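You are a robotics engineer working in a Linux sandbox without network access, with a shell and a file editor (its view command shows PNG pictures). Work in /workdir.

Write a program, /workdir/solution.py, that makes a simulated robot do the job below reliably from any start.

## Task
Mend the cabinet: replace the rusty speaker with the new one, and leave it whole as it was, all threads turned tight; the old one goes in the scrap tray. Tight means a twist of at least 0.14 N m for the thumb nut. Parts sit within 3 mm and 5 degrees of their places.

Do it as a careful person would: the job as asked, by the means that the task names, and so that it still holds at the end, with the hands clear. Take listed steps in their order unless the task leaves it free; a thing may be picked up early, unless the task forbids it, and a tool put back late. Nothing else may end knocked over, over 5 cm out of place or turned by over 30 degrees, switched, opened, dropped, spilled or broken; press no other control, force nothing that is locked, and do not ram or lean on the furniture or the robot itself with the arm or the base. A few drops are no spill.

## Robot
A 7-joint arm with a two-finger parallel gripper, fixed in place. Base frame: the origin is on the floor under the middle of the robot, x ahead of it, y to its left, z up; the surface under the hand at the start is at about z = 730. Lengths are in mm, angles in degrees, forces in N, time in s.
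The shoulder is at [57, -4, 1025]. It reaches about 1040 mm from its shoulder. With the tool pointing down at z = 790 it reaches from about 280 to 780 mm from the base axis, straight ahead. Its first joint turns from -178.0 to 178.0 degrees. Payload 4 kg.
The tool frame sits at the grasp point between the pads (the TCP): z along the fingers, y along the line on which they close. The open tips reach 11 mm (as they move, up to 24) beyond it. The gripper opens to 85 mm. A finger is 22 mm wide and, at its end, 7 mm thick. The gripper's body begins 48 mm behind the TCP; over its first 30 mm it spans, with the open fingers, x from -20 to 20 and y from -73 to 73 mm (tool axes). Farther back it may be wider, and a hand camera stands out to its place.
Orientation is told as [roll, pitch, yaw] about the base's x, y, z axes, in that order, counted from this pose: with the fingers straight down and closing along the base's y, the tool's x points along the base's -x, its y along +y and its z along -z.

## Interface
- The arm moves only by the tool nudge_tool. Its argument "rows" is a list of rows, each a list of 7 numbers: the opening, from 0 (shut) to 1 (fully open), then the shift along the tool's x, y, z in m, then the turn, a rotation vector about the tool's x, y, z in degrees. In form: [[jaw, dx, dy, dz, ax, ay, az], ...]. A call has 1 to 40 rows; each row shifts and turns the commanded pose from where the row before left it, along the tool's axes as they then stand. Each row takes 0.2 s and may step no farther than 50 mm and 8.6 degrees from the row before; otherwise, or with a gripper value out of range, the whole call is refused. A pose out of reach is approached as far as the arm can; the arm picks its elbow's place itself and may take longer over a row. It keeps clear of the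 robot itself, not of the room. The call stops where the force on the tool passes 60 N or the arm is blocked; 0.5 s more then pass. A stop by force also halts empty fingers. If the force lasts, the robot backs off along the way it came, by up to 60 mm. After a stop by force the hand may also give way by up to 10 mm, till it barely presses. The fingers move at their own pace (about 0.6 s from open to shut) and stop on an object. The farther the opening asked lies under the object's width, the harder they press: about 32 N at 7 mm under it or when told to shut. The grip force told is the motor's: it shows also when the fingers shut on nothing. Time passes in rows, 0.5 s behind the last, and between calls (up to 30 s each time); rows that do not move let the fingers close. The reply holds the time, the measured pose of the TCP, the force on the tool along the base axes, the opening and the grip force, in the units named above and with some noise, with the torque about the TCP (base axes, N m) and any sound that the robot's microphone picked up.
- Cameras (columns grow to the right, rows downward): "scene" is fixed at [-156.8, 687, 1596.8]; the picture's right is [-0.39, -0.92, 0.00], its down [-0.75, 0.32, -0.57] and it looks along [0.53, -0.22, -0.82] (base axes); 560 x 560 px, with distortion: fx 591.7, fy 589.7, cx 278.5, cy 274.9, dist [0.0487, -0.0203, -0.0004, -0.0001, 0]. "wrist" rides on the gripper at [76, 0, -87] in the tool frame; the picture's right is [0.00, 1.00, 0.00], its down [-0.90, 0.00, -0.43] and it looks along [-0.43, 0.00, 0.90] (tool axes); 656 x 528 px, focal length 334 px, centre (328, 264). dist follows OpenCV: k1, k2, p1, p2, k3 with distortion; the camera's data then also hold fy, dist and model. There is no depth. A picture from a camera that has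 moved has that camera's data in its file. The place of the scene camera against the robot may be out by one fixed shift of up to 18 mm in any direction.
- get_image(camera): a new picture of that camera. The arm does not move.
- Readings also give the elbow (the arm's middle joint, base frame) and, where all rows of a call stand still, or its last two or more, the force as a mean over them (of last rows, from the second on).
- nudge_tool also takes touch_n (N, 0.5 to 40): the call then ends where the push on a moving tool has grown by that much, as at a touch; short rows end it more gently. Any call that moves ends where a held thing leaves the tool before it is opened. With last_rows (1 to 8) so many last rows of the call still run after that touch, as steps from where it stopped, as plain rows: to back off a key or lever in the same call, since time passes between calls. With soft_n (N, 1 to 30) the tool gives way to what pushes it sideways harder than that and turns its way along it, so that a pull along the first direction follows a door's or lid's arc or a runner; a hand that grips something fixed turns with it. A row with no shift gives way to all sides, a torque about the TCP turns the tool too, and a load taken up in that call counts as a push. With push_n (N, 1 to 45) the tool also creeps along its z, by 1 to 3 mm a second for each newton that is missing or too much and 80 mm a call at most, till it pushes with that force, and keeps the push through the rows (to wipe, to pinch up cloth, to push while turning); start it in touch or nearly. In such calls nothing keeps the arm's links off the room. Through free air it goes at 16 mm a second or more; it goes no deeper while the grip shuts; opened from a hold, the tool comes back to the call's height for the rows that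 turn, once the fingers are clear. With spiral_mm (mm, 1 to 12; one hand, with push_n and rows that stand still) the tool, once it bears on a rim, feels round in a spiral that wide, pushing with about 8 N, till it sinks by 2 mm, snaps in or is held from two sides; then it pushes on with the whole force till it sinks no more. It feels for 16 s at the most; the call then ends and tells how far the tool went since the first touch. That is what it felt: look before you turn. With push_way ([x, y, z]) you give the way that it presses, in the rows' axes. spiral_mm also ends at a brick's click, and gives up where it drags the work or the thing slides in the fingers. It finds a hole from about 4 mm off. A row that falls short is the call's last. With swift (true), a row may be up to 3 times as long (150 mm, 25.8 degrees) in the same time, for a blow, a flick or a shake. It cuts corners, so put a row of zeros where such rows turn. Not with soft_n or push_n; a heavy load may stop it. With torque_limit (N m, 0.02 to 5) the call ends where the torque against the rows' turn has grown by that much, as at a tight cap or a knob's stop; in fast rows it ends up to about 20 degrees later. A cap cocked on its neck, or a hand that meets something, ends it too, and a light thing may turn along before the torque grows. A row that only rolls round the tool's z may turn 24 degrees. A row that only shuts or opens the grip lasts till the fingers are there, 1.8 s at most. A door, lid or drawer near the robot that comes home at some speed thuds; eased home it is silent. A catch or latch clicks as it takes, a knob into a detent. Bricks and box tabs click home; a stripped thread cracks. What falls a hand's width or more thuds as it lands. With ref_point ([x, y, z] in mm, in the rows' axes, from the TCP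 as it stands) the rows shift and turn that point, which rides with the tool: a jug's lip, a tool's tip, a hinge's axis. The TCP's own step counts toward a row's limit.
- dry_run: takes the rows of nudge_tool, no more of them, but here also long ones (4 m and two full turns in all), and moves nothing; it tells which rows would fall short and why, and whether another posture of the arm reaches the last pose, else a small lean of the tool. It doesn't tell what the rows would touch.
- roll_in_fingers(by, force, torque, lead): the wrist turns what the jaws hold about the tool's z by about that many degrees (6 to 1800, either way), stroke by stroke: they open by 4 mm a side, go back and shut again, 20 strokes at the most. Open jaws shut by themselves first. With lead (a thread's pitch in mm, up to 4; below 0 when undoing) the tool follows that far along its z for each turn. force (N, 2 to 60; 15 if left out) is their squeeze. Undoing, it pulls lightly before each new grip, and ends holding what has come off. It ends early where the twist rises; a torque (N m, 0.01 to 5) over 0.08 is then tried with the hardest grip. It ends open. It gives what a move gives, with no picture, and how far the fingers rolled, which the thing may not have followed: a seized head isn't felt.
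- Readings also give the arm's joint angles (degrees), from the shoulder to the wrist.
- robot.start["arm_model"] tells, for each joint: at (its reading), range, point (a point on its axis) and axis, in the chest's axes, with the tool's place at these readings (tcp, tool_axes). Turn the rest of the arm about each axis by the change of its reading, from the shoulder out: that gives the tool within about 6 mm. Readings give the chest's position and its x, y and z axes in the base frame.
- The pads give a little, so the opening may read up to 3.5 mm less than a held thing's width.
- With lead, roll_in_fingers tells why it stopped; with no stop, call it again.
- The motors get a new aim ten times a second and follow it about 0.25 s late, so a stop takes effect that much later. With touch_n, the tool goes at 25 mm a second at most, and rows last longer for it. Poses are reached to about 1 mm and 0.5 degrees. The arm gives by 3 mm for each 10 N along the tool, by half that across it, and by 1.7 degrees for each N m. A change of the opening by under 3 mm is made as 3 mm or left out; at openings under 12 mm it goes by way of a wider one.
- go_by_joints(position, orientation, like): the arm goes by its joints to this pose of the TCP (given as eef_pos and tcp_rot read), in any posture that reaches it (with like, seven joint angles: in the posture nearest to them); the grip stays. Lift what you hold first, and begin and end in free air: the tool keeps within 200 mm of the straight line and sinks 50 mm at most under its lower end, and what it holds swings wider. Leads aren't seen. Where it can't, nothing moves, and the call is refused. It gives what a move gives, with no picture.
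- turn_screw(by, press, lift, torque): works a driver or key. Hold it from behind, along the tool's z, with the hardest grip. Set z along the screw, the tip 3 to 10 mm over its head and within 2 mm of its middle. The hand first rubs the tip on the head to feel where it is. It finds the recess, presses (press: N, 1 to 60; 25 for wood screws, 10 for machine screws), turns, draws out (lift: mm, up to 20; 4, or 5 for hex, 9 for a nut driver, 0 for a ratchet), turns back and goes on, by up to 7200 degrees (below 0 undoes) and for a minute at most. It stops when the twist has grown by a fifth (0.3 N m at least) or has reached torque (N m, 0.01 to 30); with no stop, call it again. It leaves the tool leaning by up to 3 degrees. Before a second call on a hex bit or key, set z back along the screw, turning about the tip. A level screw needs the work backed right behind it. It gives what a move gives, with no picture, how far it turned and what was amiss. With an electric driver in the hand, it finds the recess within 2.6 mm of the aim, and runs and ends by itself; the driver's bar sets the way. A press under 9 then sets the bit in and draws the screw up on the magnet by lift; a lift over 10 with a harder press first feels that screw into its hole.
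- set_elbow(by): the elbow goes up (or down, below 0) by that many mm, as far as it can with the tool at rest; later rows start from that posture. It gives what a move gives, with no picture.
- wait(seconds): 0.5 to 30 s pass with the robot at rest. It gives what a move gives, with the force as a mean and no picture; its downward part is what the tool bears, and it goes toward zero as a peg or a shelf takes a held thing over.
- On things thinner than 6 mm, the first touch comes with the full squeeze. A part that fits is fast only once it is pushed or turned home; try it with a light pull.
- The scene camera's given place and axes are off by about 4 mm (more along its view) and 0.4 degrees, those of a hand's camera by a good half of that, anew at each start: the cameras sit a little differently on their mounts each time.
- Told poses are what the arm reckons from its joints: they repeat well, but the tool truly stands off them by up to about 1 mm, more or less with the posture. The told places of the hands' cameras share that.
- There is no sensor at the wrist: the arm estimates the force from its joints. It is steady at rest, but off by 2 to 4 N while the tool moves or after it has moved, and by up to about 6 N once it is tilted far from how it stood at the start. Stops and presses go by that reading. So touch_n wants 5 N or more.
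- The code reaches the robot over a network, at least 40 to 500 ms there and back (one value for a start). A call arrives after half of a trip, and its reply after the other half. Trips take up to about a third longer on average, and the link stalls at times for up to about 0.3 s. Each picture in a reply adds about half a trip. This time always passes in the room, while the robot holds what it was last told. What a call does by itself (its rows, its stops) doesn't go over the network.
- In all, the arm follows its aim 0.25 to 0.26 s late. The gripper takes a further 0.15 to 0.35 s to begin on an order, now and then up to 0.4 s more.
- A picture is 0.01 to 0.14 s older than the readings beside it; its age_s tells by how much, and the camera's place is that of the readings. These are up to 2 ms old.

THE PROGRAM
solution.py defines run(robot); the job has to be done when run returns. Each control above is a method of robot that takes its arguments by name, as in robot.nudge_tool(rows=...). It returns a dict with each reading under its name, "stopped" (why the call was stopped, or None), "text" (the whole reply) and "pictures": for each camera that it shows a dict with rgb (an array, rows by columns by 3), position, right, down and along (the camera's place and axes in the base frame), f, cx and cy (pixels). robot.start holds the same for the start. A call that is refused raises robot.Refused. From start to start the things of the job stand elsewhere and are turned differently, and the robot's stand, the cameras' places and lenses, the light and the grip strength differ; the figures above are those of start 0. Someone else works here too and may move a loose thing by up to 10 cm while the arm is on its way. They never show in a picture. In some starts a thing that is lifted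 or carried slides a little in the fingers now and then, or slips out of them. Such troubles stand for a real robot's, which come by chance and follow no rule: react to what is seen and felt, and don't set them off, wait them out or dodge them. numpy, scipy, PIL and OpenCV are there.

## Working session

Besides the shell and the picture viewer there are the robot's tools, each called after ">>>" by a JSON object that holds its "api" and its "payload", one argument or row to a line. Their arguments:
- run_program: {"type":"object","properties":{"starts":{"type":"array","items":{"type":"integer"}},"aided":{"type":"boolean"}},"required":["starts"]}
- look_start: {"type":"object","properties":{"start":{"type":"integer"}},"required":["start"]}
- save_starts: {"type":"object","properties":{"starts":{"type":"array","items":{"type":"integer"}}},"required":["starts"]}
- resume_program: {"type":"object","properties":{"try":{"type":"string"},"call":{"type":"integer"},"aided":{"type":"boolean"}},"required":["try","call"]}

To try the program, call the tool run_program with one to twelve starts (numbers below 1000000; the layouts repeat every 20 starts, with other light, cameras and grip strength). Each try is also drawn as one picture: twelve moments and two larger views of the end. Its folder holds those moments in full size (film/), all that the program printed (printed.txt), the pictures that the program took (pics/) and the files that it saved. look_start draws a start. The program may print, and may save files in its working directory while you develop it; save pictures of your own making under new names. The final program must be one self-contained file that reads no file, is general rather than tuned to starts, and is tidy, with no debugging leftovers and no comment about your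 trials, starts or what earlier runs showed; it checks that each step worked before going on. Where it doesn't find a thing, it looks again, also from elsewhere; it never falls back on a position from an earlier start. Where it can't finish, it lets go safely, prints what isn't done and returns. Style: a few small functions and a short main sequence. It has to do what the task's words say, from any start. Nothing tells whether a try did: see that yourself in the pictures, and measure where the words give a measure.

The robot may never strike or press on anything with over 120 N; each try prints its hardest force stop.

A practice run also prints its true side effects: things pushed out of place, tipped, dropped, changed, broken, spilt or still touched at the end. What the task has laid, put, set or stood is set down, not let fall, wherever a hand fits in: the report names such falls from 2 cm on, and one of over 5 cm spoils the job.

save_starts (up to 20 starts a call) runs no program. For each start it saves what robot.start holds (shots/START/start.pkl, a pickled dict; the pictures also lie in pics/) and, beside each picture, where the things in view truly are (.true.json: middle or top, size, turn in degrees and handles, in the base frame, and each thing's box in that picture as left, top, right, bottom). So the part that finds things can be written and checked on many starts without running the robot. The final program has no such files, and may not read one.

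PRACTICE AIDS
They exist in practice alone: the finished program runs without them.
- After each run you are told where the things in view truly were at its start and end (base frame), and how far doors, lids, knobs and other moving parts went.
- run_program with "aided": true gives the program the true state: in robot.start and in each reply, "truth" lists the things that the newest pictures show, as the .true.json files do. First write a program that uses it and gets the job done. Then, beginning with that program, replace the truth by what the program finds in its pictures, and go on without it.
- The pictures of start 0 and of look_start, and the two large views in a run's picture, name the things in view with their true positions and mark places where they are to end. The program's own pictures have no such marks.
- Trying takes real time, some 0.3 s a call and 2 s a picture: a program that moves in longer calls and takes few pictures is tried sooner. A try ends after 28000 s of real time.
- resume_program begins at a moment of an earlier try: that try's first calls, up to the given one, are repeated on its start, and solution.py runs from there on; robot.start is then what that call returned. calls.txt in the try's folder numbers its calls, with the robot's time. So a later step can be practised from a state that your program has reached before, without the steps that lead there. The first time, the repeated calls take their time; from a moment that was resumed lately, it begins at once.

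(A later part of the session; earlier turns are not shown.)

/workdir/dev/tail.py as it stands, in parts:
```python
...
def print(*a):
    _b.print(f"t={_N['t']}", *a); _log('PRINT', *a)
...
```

>>> {"api": "run_program", "payload": {
  "starts": [312,313,314,315,316,317,318,319,337,345,351,353],
  "aided": false
}}

```text
start 312: the program ran to its end; ended at 1326 s after 603 calls; force stops 0; side effects: none; picture: runs/034_start312/film.png
truly, at the start (base frame, mm): new speaker middle [319.0, 520.0, 768.0], turned -117.0 degrees; thumb nut middle [434.0, 378.0, 768.0], turned -45.0 degrees; thumb nut middle [519.0, 462.0, 768.0], turned -45.0 degrees; thumb nut middle [519.0, 293.0, 768.0], turned -45.0 degrees; thumb nut middle [604.0, 378.0, 768.0], turned -45.0 degrees; rusty speaker middle [519.0, 378.0, 784.0], turned -45.0 degrees; scrap tray top [697.0, 192.0, 743.0], turned 135.0 degrees; speaker cabinet front middle [519.0, 378.0, 759.0], turned -45.0 degrees; grey job board middle [491.0, 349.0, 734.0], turned -45.0 degrees; scrap tray middle [697.0, 192.0, 751.0], turned -45.0 degrees
truly, at the end (base frame, mm): new speaker middle [519.0, 378.0, 784.0], turned -45.0 degrees; thumb nut middle [435.0, 378.0, 768.0], turned 19.0 degrees; thumb nut middle [520.0, 463.0, 768.0], turned 14.0 degrees; thumb nut middle [520.0, 293.0, 768.0], turned 28.0 degrees; thumb nut middle [605.0, 378.0, 768.0], turned 24.0 degrees; rusty speaker middle [698.0, 193.0, 772.0], turned -45.0 degrees; scrap tray top [698.0, 193.0, 743.0], turned 135.0 degrees; speaker cabinet front middle [520.0, 378.0, 759.0], turned -45.0 degrees; grey job board middle [492.0, 350.0, 734.0], turned -45.0 degrees; scrap tray middle [698.0, 193.0, 751.0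], turned -45.0 degrees; leaflet middle [837.0, 566.0, 863.0], turned -65.0 degrees
The new speaker is in, its nuts are tight, and the rusty one is in the tray.

start 313: the program ran to its end; ended at 1377 s after 621 calls; force stops 0; side effects: none; picture: runs/034_start313/film.png
truly, at the start (base frame, mm): new speaker middle [267.0, 441.0, 768.0], turned 119.0 degrees; thumb nut middle [434.0, 307.0, 768.0], turned -45.0 degrees; thumb nut middle [519.0, 392.0, 768.0], turned -45.0 degrees; thumb nut middle [519.0, 222.0, 768.0], turned -45.0 degrees; thumb nut middle [604.0, 307.0, 768.0], turned -45.0 degrees; rusty speaker middle [519.0, 307.0, 784.0], turned -45.0 degrees; scrap tray top [697.0, 122.0, 743.0], turned 135.0 degrees; speaker cabinet front middle [519.0, 307.0, 759.0], turned -45.0 degrees; grey job board middle [491.0, 279.0, 734.0], turned -45.0 degrees
truly, at the end (base frame, mm): new speaker middle [517.0, 304.0, 784.0], turned -45.0 degrees; thumb nut middle [433.0, 304.0, 768.0], turned 24.0 degrees; thumb nut middle [517.0, 390.0, 768.0], turned 21.0 degrees; thumb nut middle [519.0, 220.0, 768.0], turned 26.0 degrees; thumb nut middle [603.0, 305.0, 768.0], turned 33.0 degrees; rusty speaker middle [699.0, 120.0, 772.0], turned -45.0 degrees; scrap tray top [697.0, 120.0, 743.0], turned 135.0 degrees; speaker cabinet front middle [518.0, 305.0, 759.0], turned -45.0 degrees; grey job board middle [490.0, 277.0, 734.0], turned -45.0 degrees; leaflet middle [628.0, 544.0, 863.0], turned -44.0 degrees; scrap tray middle [697.0, 120.0, 751.0], turned -45.0 degrees
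Trying again: the thumb nut has shifted in the fingers.
The new speaker is in, its nuts are tight, and the rusty one is in the tray.

start 314: the program ran to its end; ended at 1481 s after 566 calls; force stops 0; side effects: none; picture: runs/034_start314/film.png
truly, at the start (base frame, mm): new speaker middle [273.0, 544.0, 768.0], turned -147.0 degrees; thumb nut middle [434.0, 448.0, 768.0], turned -45.0 degrees; thumb nut middle [519.0, 533.0, 768.0], turned -45.0 degrees; thumb nut middle [519.0, 363.0, 768.0], turned -45.0 degrees; thumb nut middle [604.0, 448.0, 768.0], turned -45.0 degrees; rusty speaker middle [519.0, 448.0, 784.0], turned -45.0 degrees; scrap tray top [697.0, 263.0, 743.0], turned 135.0 degrees; grey job board middle [491.0, 420.0, 734.0], turned -45.0 degrees; speaker cabinet front middle [519.0, 448.0, 759.0], turned -45.0 degrees
truly, at the end (base frame, mm): new speaker middle [516.0, 448.0, 784.0], turned -45.0 degrees; thumb nut middle [432.0, 448.0, 768.0], turned -2.0 degrees; thumb nut middle [517.0, 533.0, 768.0], turned 8.0 degrees; thumb nut middle [517.0, 363.0, 768.0], turned 17.0 degrees; thumb nut middle [602.0, 448.0, 768.0], turned 14.0 degrees; rusty speaker middle [697.0, 264.0, 772.0], turned -45.0 degrees; scrap tray top [696.0, 263.0, 743.0], turned 135.0 degrees; speaker cabinet front middle [517.0, 448.0, 759.0], turned -45.0 degrees; leaflet middle [757.0, 592.0, 863.0], turned -47.0 degrees; grey job board middle [490.0, 420.0, 734.0], turned -45.0 degrees; scrap tray middle [696.0, 263.0, 751.0], turned -45.0 degrees
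The new speaker is in, its nuts are tight, and the rusty one is in the tray.

start 315: the program ran to its end; ended at 1455 s after 591 calls; force stops 0; side effects: none; picture: runs/034_start315/film.png
truly, at the start (base frame, mm): new speaker middle [252.0, 672.0, 768.0], turned -55.0 degrees; thumb nut middle [363.0, 448.0, 768.0], turned -45.0 degrees; thumb nut middle [448.0, 533.0, 768.0], turned -45.0 degrees; thumb nut middle [448.0, 363.0, 768.0], turned -45.0 degrees; thumb nut middle [533.0, 448.0, 768.0], turned -45.0 degrees; rusty speaker middle [448.0, 448.0, 784.0], turned -45.0 degrees; scrap tray top [626.0, 263.0, 743.0], turned 135.0 degrees; grey job board middle [420.0, 420.0, 734.0], turned -45.0 degrees; speaker cabinet front middle [448.0, 448.0, 759.0], turned -45.0 degrees; scrap tray middle [626.0, 263.0, 751.0], turned -45.0 degrees
truly, at the end (base frame, mm): new speaker middle [447.0, 446.0, 784.0], turned -45.0 degrees; thumb nut middle [363.0, 446.0, 768.0], turned -1.0 degrees; thumb nut middle [448.0, 531.0, 768.0], turned 9.0 degrees; thumb nut middle [447.0, 361.0, 768.0], turned 18.0 degrees; thumb nut middle [532.0, 446.0, 768.0], turned 21.0 degrees; rusty speaker middle [627.0, 262.0, 772.0], turned -45.0 degrees; scrap tray top [626.0, 262.0, 743.0], turned 135.0 degrees; speaker cabinet front middle [448.0, 446.0, 759.0], turned -45.0 degrees; grey job board middle [419.0, 419.0, 734.0], turned -45.0 degrees; leaflet middle [711.0, 620.0, 863.0], turned -45.0 degrees; scrap tray middle [626.0, 262.0, 751.0], turned -45.0 degrees
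The new speaker is in, its nuts are tight, and the rusty one is in the tray.

start 316: the program ran to its end; ended at 1529 s after 619 calls; force stops 0; side effects: none; picture: runs/034_start316/film.png
truly, at the start (base frame, mm): new speaker middle [240.0, 511.0, 768.0], turned 144.0 degrees; thumb nut middle [363.0, 378.0, 768.0], turned -45.0 degrees; thumb nut middle [448.0, 462.0, 768.0], turned -45.0 degrees; thumb nut middle [448.0, 293.0, 768.0], turned -45.0 degrees; thumb nut middle [533.0, 378.0, 768.0], turned -45.0 degrees; rusty speaker middle [448.0, 378.0, 784.0], turned -45.0 degrees; scrap tray top [626.0, 192.0, 743.0], turned 135.0 degrees; grey job board middle [420.0, 349.0, 734.0], turned -45.0 degrees; speaker cabinet front middle [448.0, 378.0, 759.0], turned -45.0 degrees; scrap tray middle [626.0, 192.0, 751.0], turned -45.0 degrees
truly, at the end (base frame, mm): new speaker middle [448.0, 379.0, 784.0], turned -45.0 degrees; thumb nut middle [364.0, 379.0, 768.0], turned -7.0 degrees; thumb nut middle [449.0, 463.0, 768.0], turned -4.0 degrees; thumb nut middle [449.0, 294.0, 768.0], turned 12.0 degrees; thumb nut middle [534.0, 378.0, 768.0], turned 6.0 degrees; rusty speaker middle [628.0, 194.0, 772.0], turned -46.0 degrees; scrap tray top [627.0, 193.0, 743.0], turned 135.0 degrees; speaker cabinet front middle [449.0, 379.0, 759.0], turned -45.0 degrees; grey job board middle [421.0, 350.0, 734.0], turned -45.0 degrees; leaflet middle [586.0, 623.0, 863.0], turned -52.0 degrees; scrap tray middle [627.0, 193.0, 751.0], turned -45.0 degrees
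Trying again: the thumb nut has shifted in the fingers.
The new speaker is in, its nuts are tight, and the rusty one is in the tray.

start 317: the program ran to its end; ended at 1613 s after 662 calls; force stops 0; side effects: none; picture: runs/034_start317/film.png
truly, at the start (base frame, mm): new speaker middle [235.0, 742.0, 768.0], turned -121.0 degrees; thumb nut middle [363.0, 519.0, 768.0], turned -45.0 degrees; thumb nut middle [448.0, 604.0, 768.0], turned -45.0 degrees; thumb nut middle [448.0, 434.0, 768.0], turned -45.0 degrees; thumb nut middle [533.0, 519.0, 768.0], turned -45.0 degrees; rusty speaker middle [448.0, 519.0, 784.0], turned -45.0 degrees; scrap tray top [626.0, 334.0, 743.0], turned 135.0 degrees
truly, at the end (base frame, mm): new speaker middle [447.0, 520.0, 784.0], turned -45.0 degrees; thumb nut middle [363.0, 521.0, 768.0], turned -2.0 degrees; thumb nut middle [448.0, 605.0, 768.0], turned -3.0 degrees; thumb nut middle [448.0, 436.0, 768.0], turned -7.0 degrees; thumb nut middle [533.0, 520.0, 768.0], turned 11.0 degrees; rusty speaker middle [627.0, 336.0, 772.0], turned -45.0 degrees; scrap tray top [627.0, 335.0, 743.0], turned 135.0 degrees; speaker cabinet front middle [448.0, 520.0, 759.0], turned -45.0 degrees; grey job board middle [420.0, 492.0, 734.0], turned -45.0 degrees; leaflet middle [715.0, 704.0, 863.0], turned -38.0 degrees; scrap tray middle [627.0, 335.0, 751.0], turned -45.0 degrees
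truly, parts that move: mailer front wall turns from 90 (shut) to 0 (open) degrees: 0 at the start, 0 to 0 on the way, 0 at the end; mailer right front ear turns from 90 (shut) to 0 (open) degrees: -0 at the start, -0 to -0 on the way, -0 at the end; mailer left front ear turns from 90 (shut) to 0 (open) degrees: -0 at the start, -0 to -0 on the way, -0 at the end
The new speaker is in, its nuts are tight, and the rusty one is in the tray.

start 318: the program ran to its end; ended at 1411 s after 602 calls; force stops 0; side effects: none; picture: runs/034_start318/film.png
truly, at the start (base frame, mm): new speaker middle [356.0, 637.0, 768.0], turned -160.0 degrees; thumb nut middle [470.0, 413.0, 768.0], turned -45.0 degrees; thumb nut middle [554.0, 498.0, 768.0], turned -45.0 degrees; thumb nut middle [554.0, 328.0, 768.0], turned -45.0 degrees; thumb nut middle [639.0, 413.0, 768.0], turned -45.0 degrees; rusty speaker middle [554.0, 413.0, 784.0], turned -45.0 degrees; scrap tray top [733.0, 228.0, 743.0], turned 135.0 degrees
truly, at the end (base frame, mm): new speaker middle [552.0, 413.0, 784.0], turned -45.0 degrees; thumb nut middle [468.0, 413.0, 768.0], turned 12.0 degrees; thumb nut middle [552.0, 498.0, 768.0], turned 17.0 degrees; thumb nut middle [553.0, 328.0, 768.0], turned 36.0 degrees; thumb nut middle [637.0, 413.0, 768.0], turned 23.0 degrees; rusty speaker middle [732.0, 228.0, 772.0], turned -45.0 degrees; scrap tray top [731.0, 228.0, 743.0], turned 135.0 degrees; speaker cabinet front middle [553.0, 413.0, 759.0], turned -45.0 degrees; grey job board middle [525.0, 385.0, 734.0], turned -45.0 degrees; leaflet middle [785.0, 589.0, 863.0], turned -58.0 degrees; scrap tray middle [731.0, 228.0, 751.0], turned -45.0 degrees
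The new speaker is in, its nuts are tight, and the rusty one is in the tray.

start 319: the program ran to its end; ended at 1470 s after 582 calls; force stops 0; side effects: none; picture: runs/034_start319/film.png
truly, at the start (base frame, mm): new speaker middle [150.0, 475.0, 768.0], turned 94.0 degrees; thumb nut middle [328.0, 342.0, 768.0], turned -45.0 degrees; thumb nut middle [413.0, 427.0, 768.0], turned -45.0 degrees; thumb nut middle [413.0, 257.0, 768.0], turned -45.0 degrees; thumb nut middle [498.0, 342.0, 768.0], turned -45.0 degrees; rusty speaker middle [413.0, 342.0, 784.0], turned -45.0 degrees; scrap tray top [591.0, 157.0, 743.0], turned 135.0 degrees; speaker cabinet front middle [413.0, 342.0, 759.0], turned -45.0 degrees; grey job board middle [385.0, 314.0, 734.0], turned -45.0 degrees; leaflet middle [537.0, 617.0, 863.0], turned -52.0 degrees
truly, at the end (base frame, mm): new speaker middle [411.0, 340.0, 784.0], turned -45.0 degrees; thumb nut middle [328.0, 339.0, 768.0], turned -1.0 degrees; thumb nut middle [412.0, 424.0, 768.0], turned -4.0 degrees; thumb nut middle [413.0, 255.0, 768.0], turned 21.0 degrees; thumb nut middle [497.0, 340.0, 768.0], turned 21.0 degrees; rusty speaker middle [592.0, 157.0, 772.0], turned -45.0 degrees; scrap tray top [591.0, 156.0, 743.0], turned 135.0 degrees; speaker cabinet front middle [412.0, 340.0, 759.0], turned -45.0 degrees; grey job board middle [384.0, 313.0, 734.0], turned -45.0 degrees; scrap tray middle [591.0, 156.0, 751.0], turned -45.0 degrees; leaflet middle [537.0, 617.0, 863.0], turned -52.0 degrees
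The new speaker is in, its nuts are tight, and the rusty one is in the tray.

start 337: the program ran to its end; ended at 1659 s after 599 calls; force stops 0; side effects: none; picture: runs/034_start337/film.png
truly, at the start (base frame, mm): new speaker middle [235.0, 742.0, 768.0], turned -121.0 degrees; thumb nut middle [363.0, 519.0, 768.0], turned -45.0 degrees; thumb nut middle [448.0, 604.0, 768.0], turned -45.0 degrees; thumb nut middle [448.0, 434.0, 768.0], turned -45.0 degrees; thumb nut middle [533.0, 519.0, 768.0], turned -45.0 degrees; rusty speaker middle [448.0, 519.0, 784.0], turned -45.0 degrees; scrap tray top [626.0, 334.0, 743.0], turned 135.0 degrees
truly, at the end (base frame, mm): new speaker middle [446.0, 520.0, 784.0], turned -45.0 degrees; thumb nut middle [362.0, 520.0, 768.0], turned 0.0 degrees; thumb nut middle [447.0, 605.0, 768.0], turned 1.0 degrees; thumb nut middle [447.0, 435.0, 768.0], turned 8.0 degrees; thumb nut middle [532.0, 520.0, 768.0], turned 13.0 degrees; rusty speaker middle [626.0, 336.0, 772.0], turned -45.0 degrees; scrap tray top [626.0, 335.0, 743.0], turned 135.0 degrees; speaker cabinet front middle [447.0, 520.0, 759.0], turned -45.0 degrees; grey job board middle [419.0, 491.0, 734.0], turned -45.0 degrees; leaflet middle [715.0, 704.0, 863.0], turned -38.0 degrees; scrap tray middle [626.0, 335.0, 751.0], turned -45.0 degrees
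The new speaker is in, its nuts are tight, and the rusty one is in the tray.

start 345: the program ran to its end; ended at 1610 s after 605 calls; force stops 0; side effects: none; picture: runs/034_start345/film.png
truly, at the start (base frame, mm): new speaker middle [350.0, 657.0, 768.0], turned 133.0 degrees; thumb nut middle [399.0, 484.0, 768.0], turned -45.0 degrees; thumb nut middle [484.0, 569.0, 768.0], turned -45.0 degrees; thumb nut middle [484.0, 399.0, 768.0], turned -45.0 degrees; thumb nut middle [569.0, 484.0, 768.0], turned -45.0 degrees; rusty speaker middle [484.0, 484.0, 784.0], turned -45.0 degrees; scrap tray top [662.0, 298.0, 743.0], turned 135.0 degrees; grey job board middle [455.0, 455.0, 734.0], turned -45.0 degrees; speaker cabinet front middle [484.0, 484.0, 759.0], turned -45.0 degrees
truly, at the end (base frame, mm): new speaker middle [484.0, 484.0, 784.0], turned -45.0 degrees; thumb nut middle [399.0, 484.0, 768.0], turned -2.0 degrees; thumb nut middle [484.0, 569.0, 768.0], turned 1.0 degrees; thumb nut middle [484.0, 400.0, 768.0], turned 13.0 degrees; thumb nut middle [569.0, 484.0, 768.0], turned 16.0 degrees; rusty speaker middle [663.0, 299.0, 772.0], turned -45.0 degrees; scrap tray top [662.0, 299.0, 743.0], turned 135.0 degrees; speaker cabinet front middle [484.0, 484.0, 759.0], turned -45.0 degrees; grey job board middle [456.0, 456.0, 734.0], turned -45.0 degrees; scrap tray middle [662.0, 299.0, 751.0], turned -45.0 degrees; leaflet middle [817.0, 625.0, 863.0], turned -31.0 degrees
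The new speaker is in, its nuts are tight, and the rusty one is in the tray.

start 351: the program ran to its end; ended at 1430 s after 658 calls; force stops 0; side effects: none; picture: runs/034_start351/film.png
truly, at the start (base frame, mm): new speaker middle [225.0, 692.0, 768.0], turned 135.0 degrees; thumb nut middle [328.0, 484.0, 768.0], turned -45.0 degrees; thumb nut middle [413.0, 569.0, 768.0], turned -45.0 degrees; thumb nut middle [413.0, 399.0, 768.0], turned -45.0 degrees; thumb nut middle [498.0, 484.0, 768.0], turned -45.0 degrees; rusty speaker middle [413.0, 484.0, 784.0], turned -45.0 degrees; scrap tray top [591.0, 298.0, 743.0], turned 135.0 degrees; grey job board middle [385.0, 455.0, 734.0], turned -45.0 degrees; speaker cabinet front middle [413.0, 484.0, 759.0], turned -45.0 degrees
truly, at the end (base frame, mm): new speaker middle [415.0, 482.0, 784.0], turned -45.0 degrees; thumb nut middle [330.0, 483.0, 768.0], turned -3.0 degrees; thumb nut middle [415.0, 568.0, 768.0], turned 1.0 degrees; thumb nut middle [415.0, 398.0, 768.0], turned 11.0 degrees; thumb nut middle [500.0, 483.0, 768.0], turned 1.0 degrees; rusty speaker middle [594.0, 297.0, 772.0], turned -45.0 degrees; scrap tray top [593.0, 298.0, 743.0], turned 135.0 degrees; speaker cabinet front middle [415.0, 483.0, 759.0], turned -45.0 degrees; grey job board middle [387.0, 455.0, 734.0], turned -45.0 degrees; scrap tray middle [593.0, 298.0, 751.0], turned -45.0 degrees; leaflet middle [578.0, 766.0, 863.0], turned -63.0 degrees
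Trying again: the new speaker has slipped out of the fingers.
The new speaker is in, its nuts are tight, and the rusty one is in the tray.

start 353: the program ran to its end; ended at 1414 s after 631 calls; force stops 0; side effects: none; picture: runs/034_start353/film.png
truly, at the start (base frame, mm): new speaker middle [267.0, 441.0, 768.0], turned 119.0 degrees; thumb nut middle [434.0, 307.0, 768.0], turned -45.0 degrees; thumb nut middle [519.0, 392.0, 768.0], turned -45.0 degrees; thumb nut middle [519.0, 222.0, 768.0], turned -45.0 degrees; thumb nut middle [604.0, 307.0, 768.0], turned -45.0 degrees; rusty speaker middle [519.0, 307.0, 784.0], turned -45.0 degrees; scrap tray top [697.0, 122.0, 743.0], turned 135.0 degrees; speaker cabinet front middle [519.0, 307.0, 759.0], turned -45.0 degrees; grey job board middle [491.0, 279.0, 734.0], turned -45.0 degrees; leaflet middle [628.0, 544.0, 863.0], turned -44.0 degrees
truly, at the end (base frame, mm): new speaker middle [519.0, 307.0, 784.0], turned -45.0 degrees; thumb nut middle [435.0, 308.0, 768.0], turned 13.0 degrees; thumb nut middle [520.0, 393.0, 768.0], turned 18.0 degrees; thumb nut middle [520.0, 223.0, 768.0], turned 29.0 degrees; thumb nut middle [605.0, 308.0, 768.0], turned 27.0 degrees; rusty speaker middle [698.0, 122.0, 772.0], turned -45.0 degrees; scrap tray top [698.0, 122.0, 743.0], turned 135.0 degrees; speaker cabinet front middle [520.0, 308.0, 759.0], turned -45.0 degrees; grey job board middle [491.0, 279.0, 734.0], turned -45.0 degrees; leaflet middle [628.0, 544.0, 863.0], turned -44.0 degrees; scrap tray middle [698.0, 122.0, 751.0], turned -45.0 degrees
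The new speaker is in, its nuts are tight, and the rusty one is in the tray.
```

View /workdir/runs/034_start351/film.png

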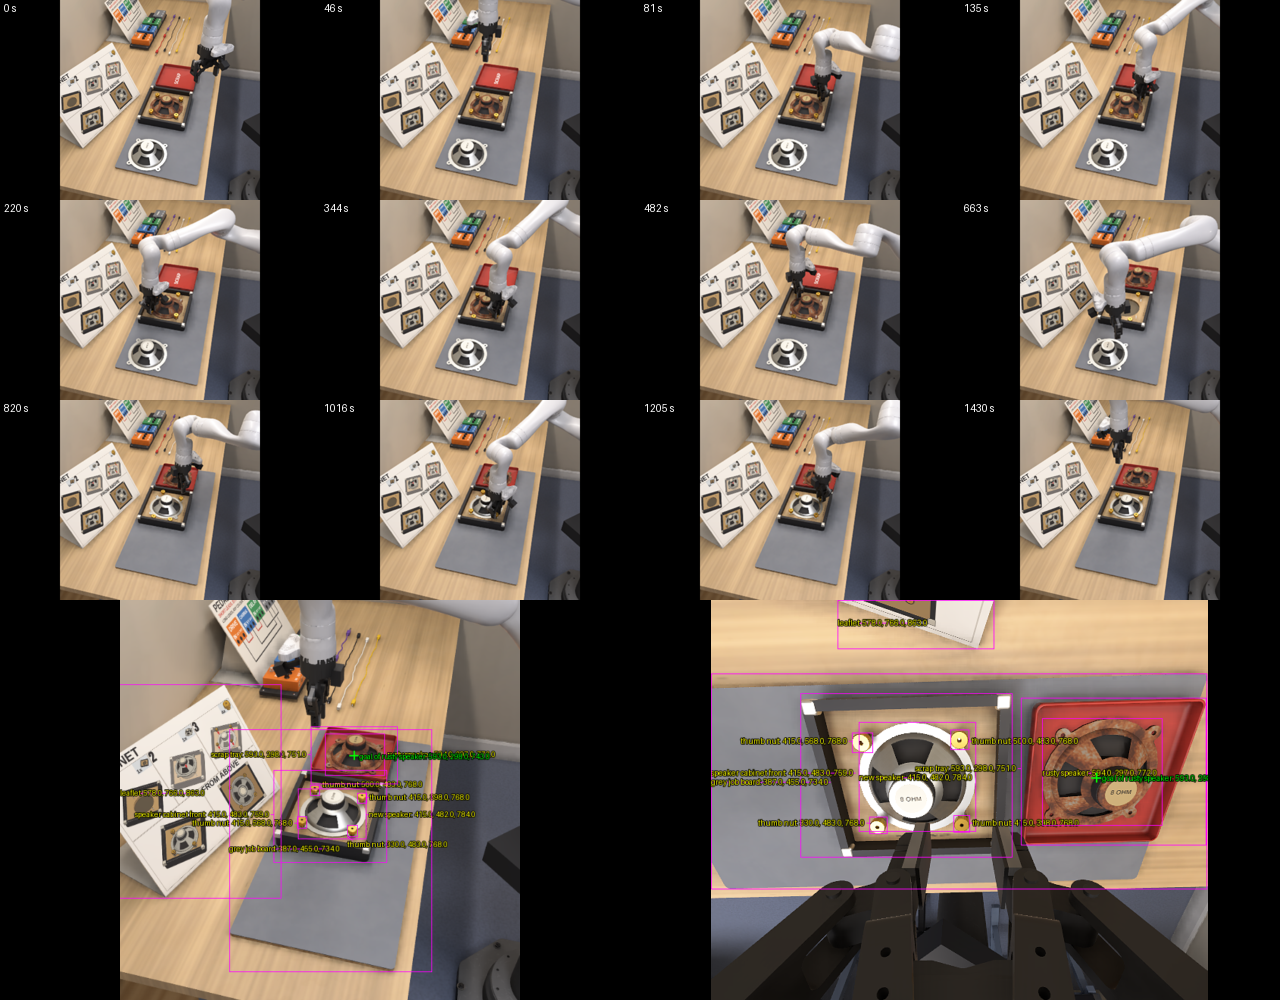

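```bash
cd /workdir; cmp solution.py dev/sol.py && cmp solution.py runs/034_start353/solution.py && cmp solution.py runs/030_start300/solution.py && echo "final file = the one tried in runs 030 and 034"; grep -n -E "truth|open\(|pickle|dbg|imwrite" solution.py; python3 -c "import solution; print('imports')"; grep -H -E "Trying|Stopped" runs/030_start*/printed.txt runs/034_start*/printed.txt; grep -l "nuts are tight" runs/030_start*/printed.txt runs/034_start*/printed.txt | wc -l
```

```text
final file = the one tried in runs 030 and 034
imports
runs/030_start301/printed.txt:Trying again: the rusty speaker has slipped out of the fingers.
runs/030_start301/printed.txt:Trying again: the rusty speaker does not keep still.
runs/030_start305/printed.txt:Trying again: the thumb nut has shifted in the fingers.
runs/030_start307/printed.txt:Trying again: the thumb nut has shifted in the fingers.
runs/030_start311/printed.txt:Trying again: the thumb nut has slipped out of the fingers.
runs/034_start313/printed.txt:Trying again: the thumb nut has shifted in the fingers.
runs/034_start316/printed.txt:Trying again: the thumb nut has shifted in the fingers.
runs/034_start351/printed.txt:Trying again: the new speaker has slipped out of the fingers.
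24
```

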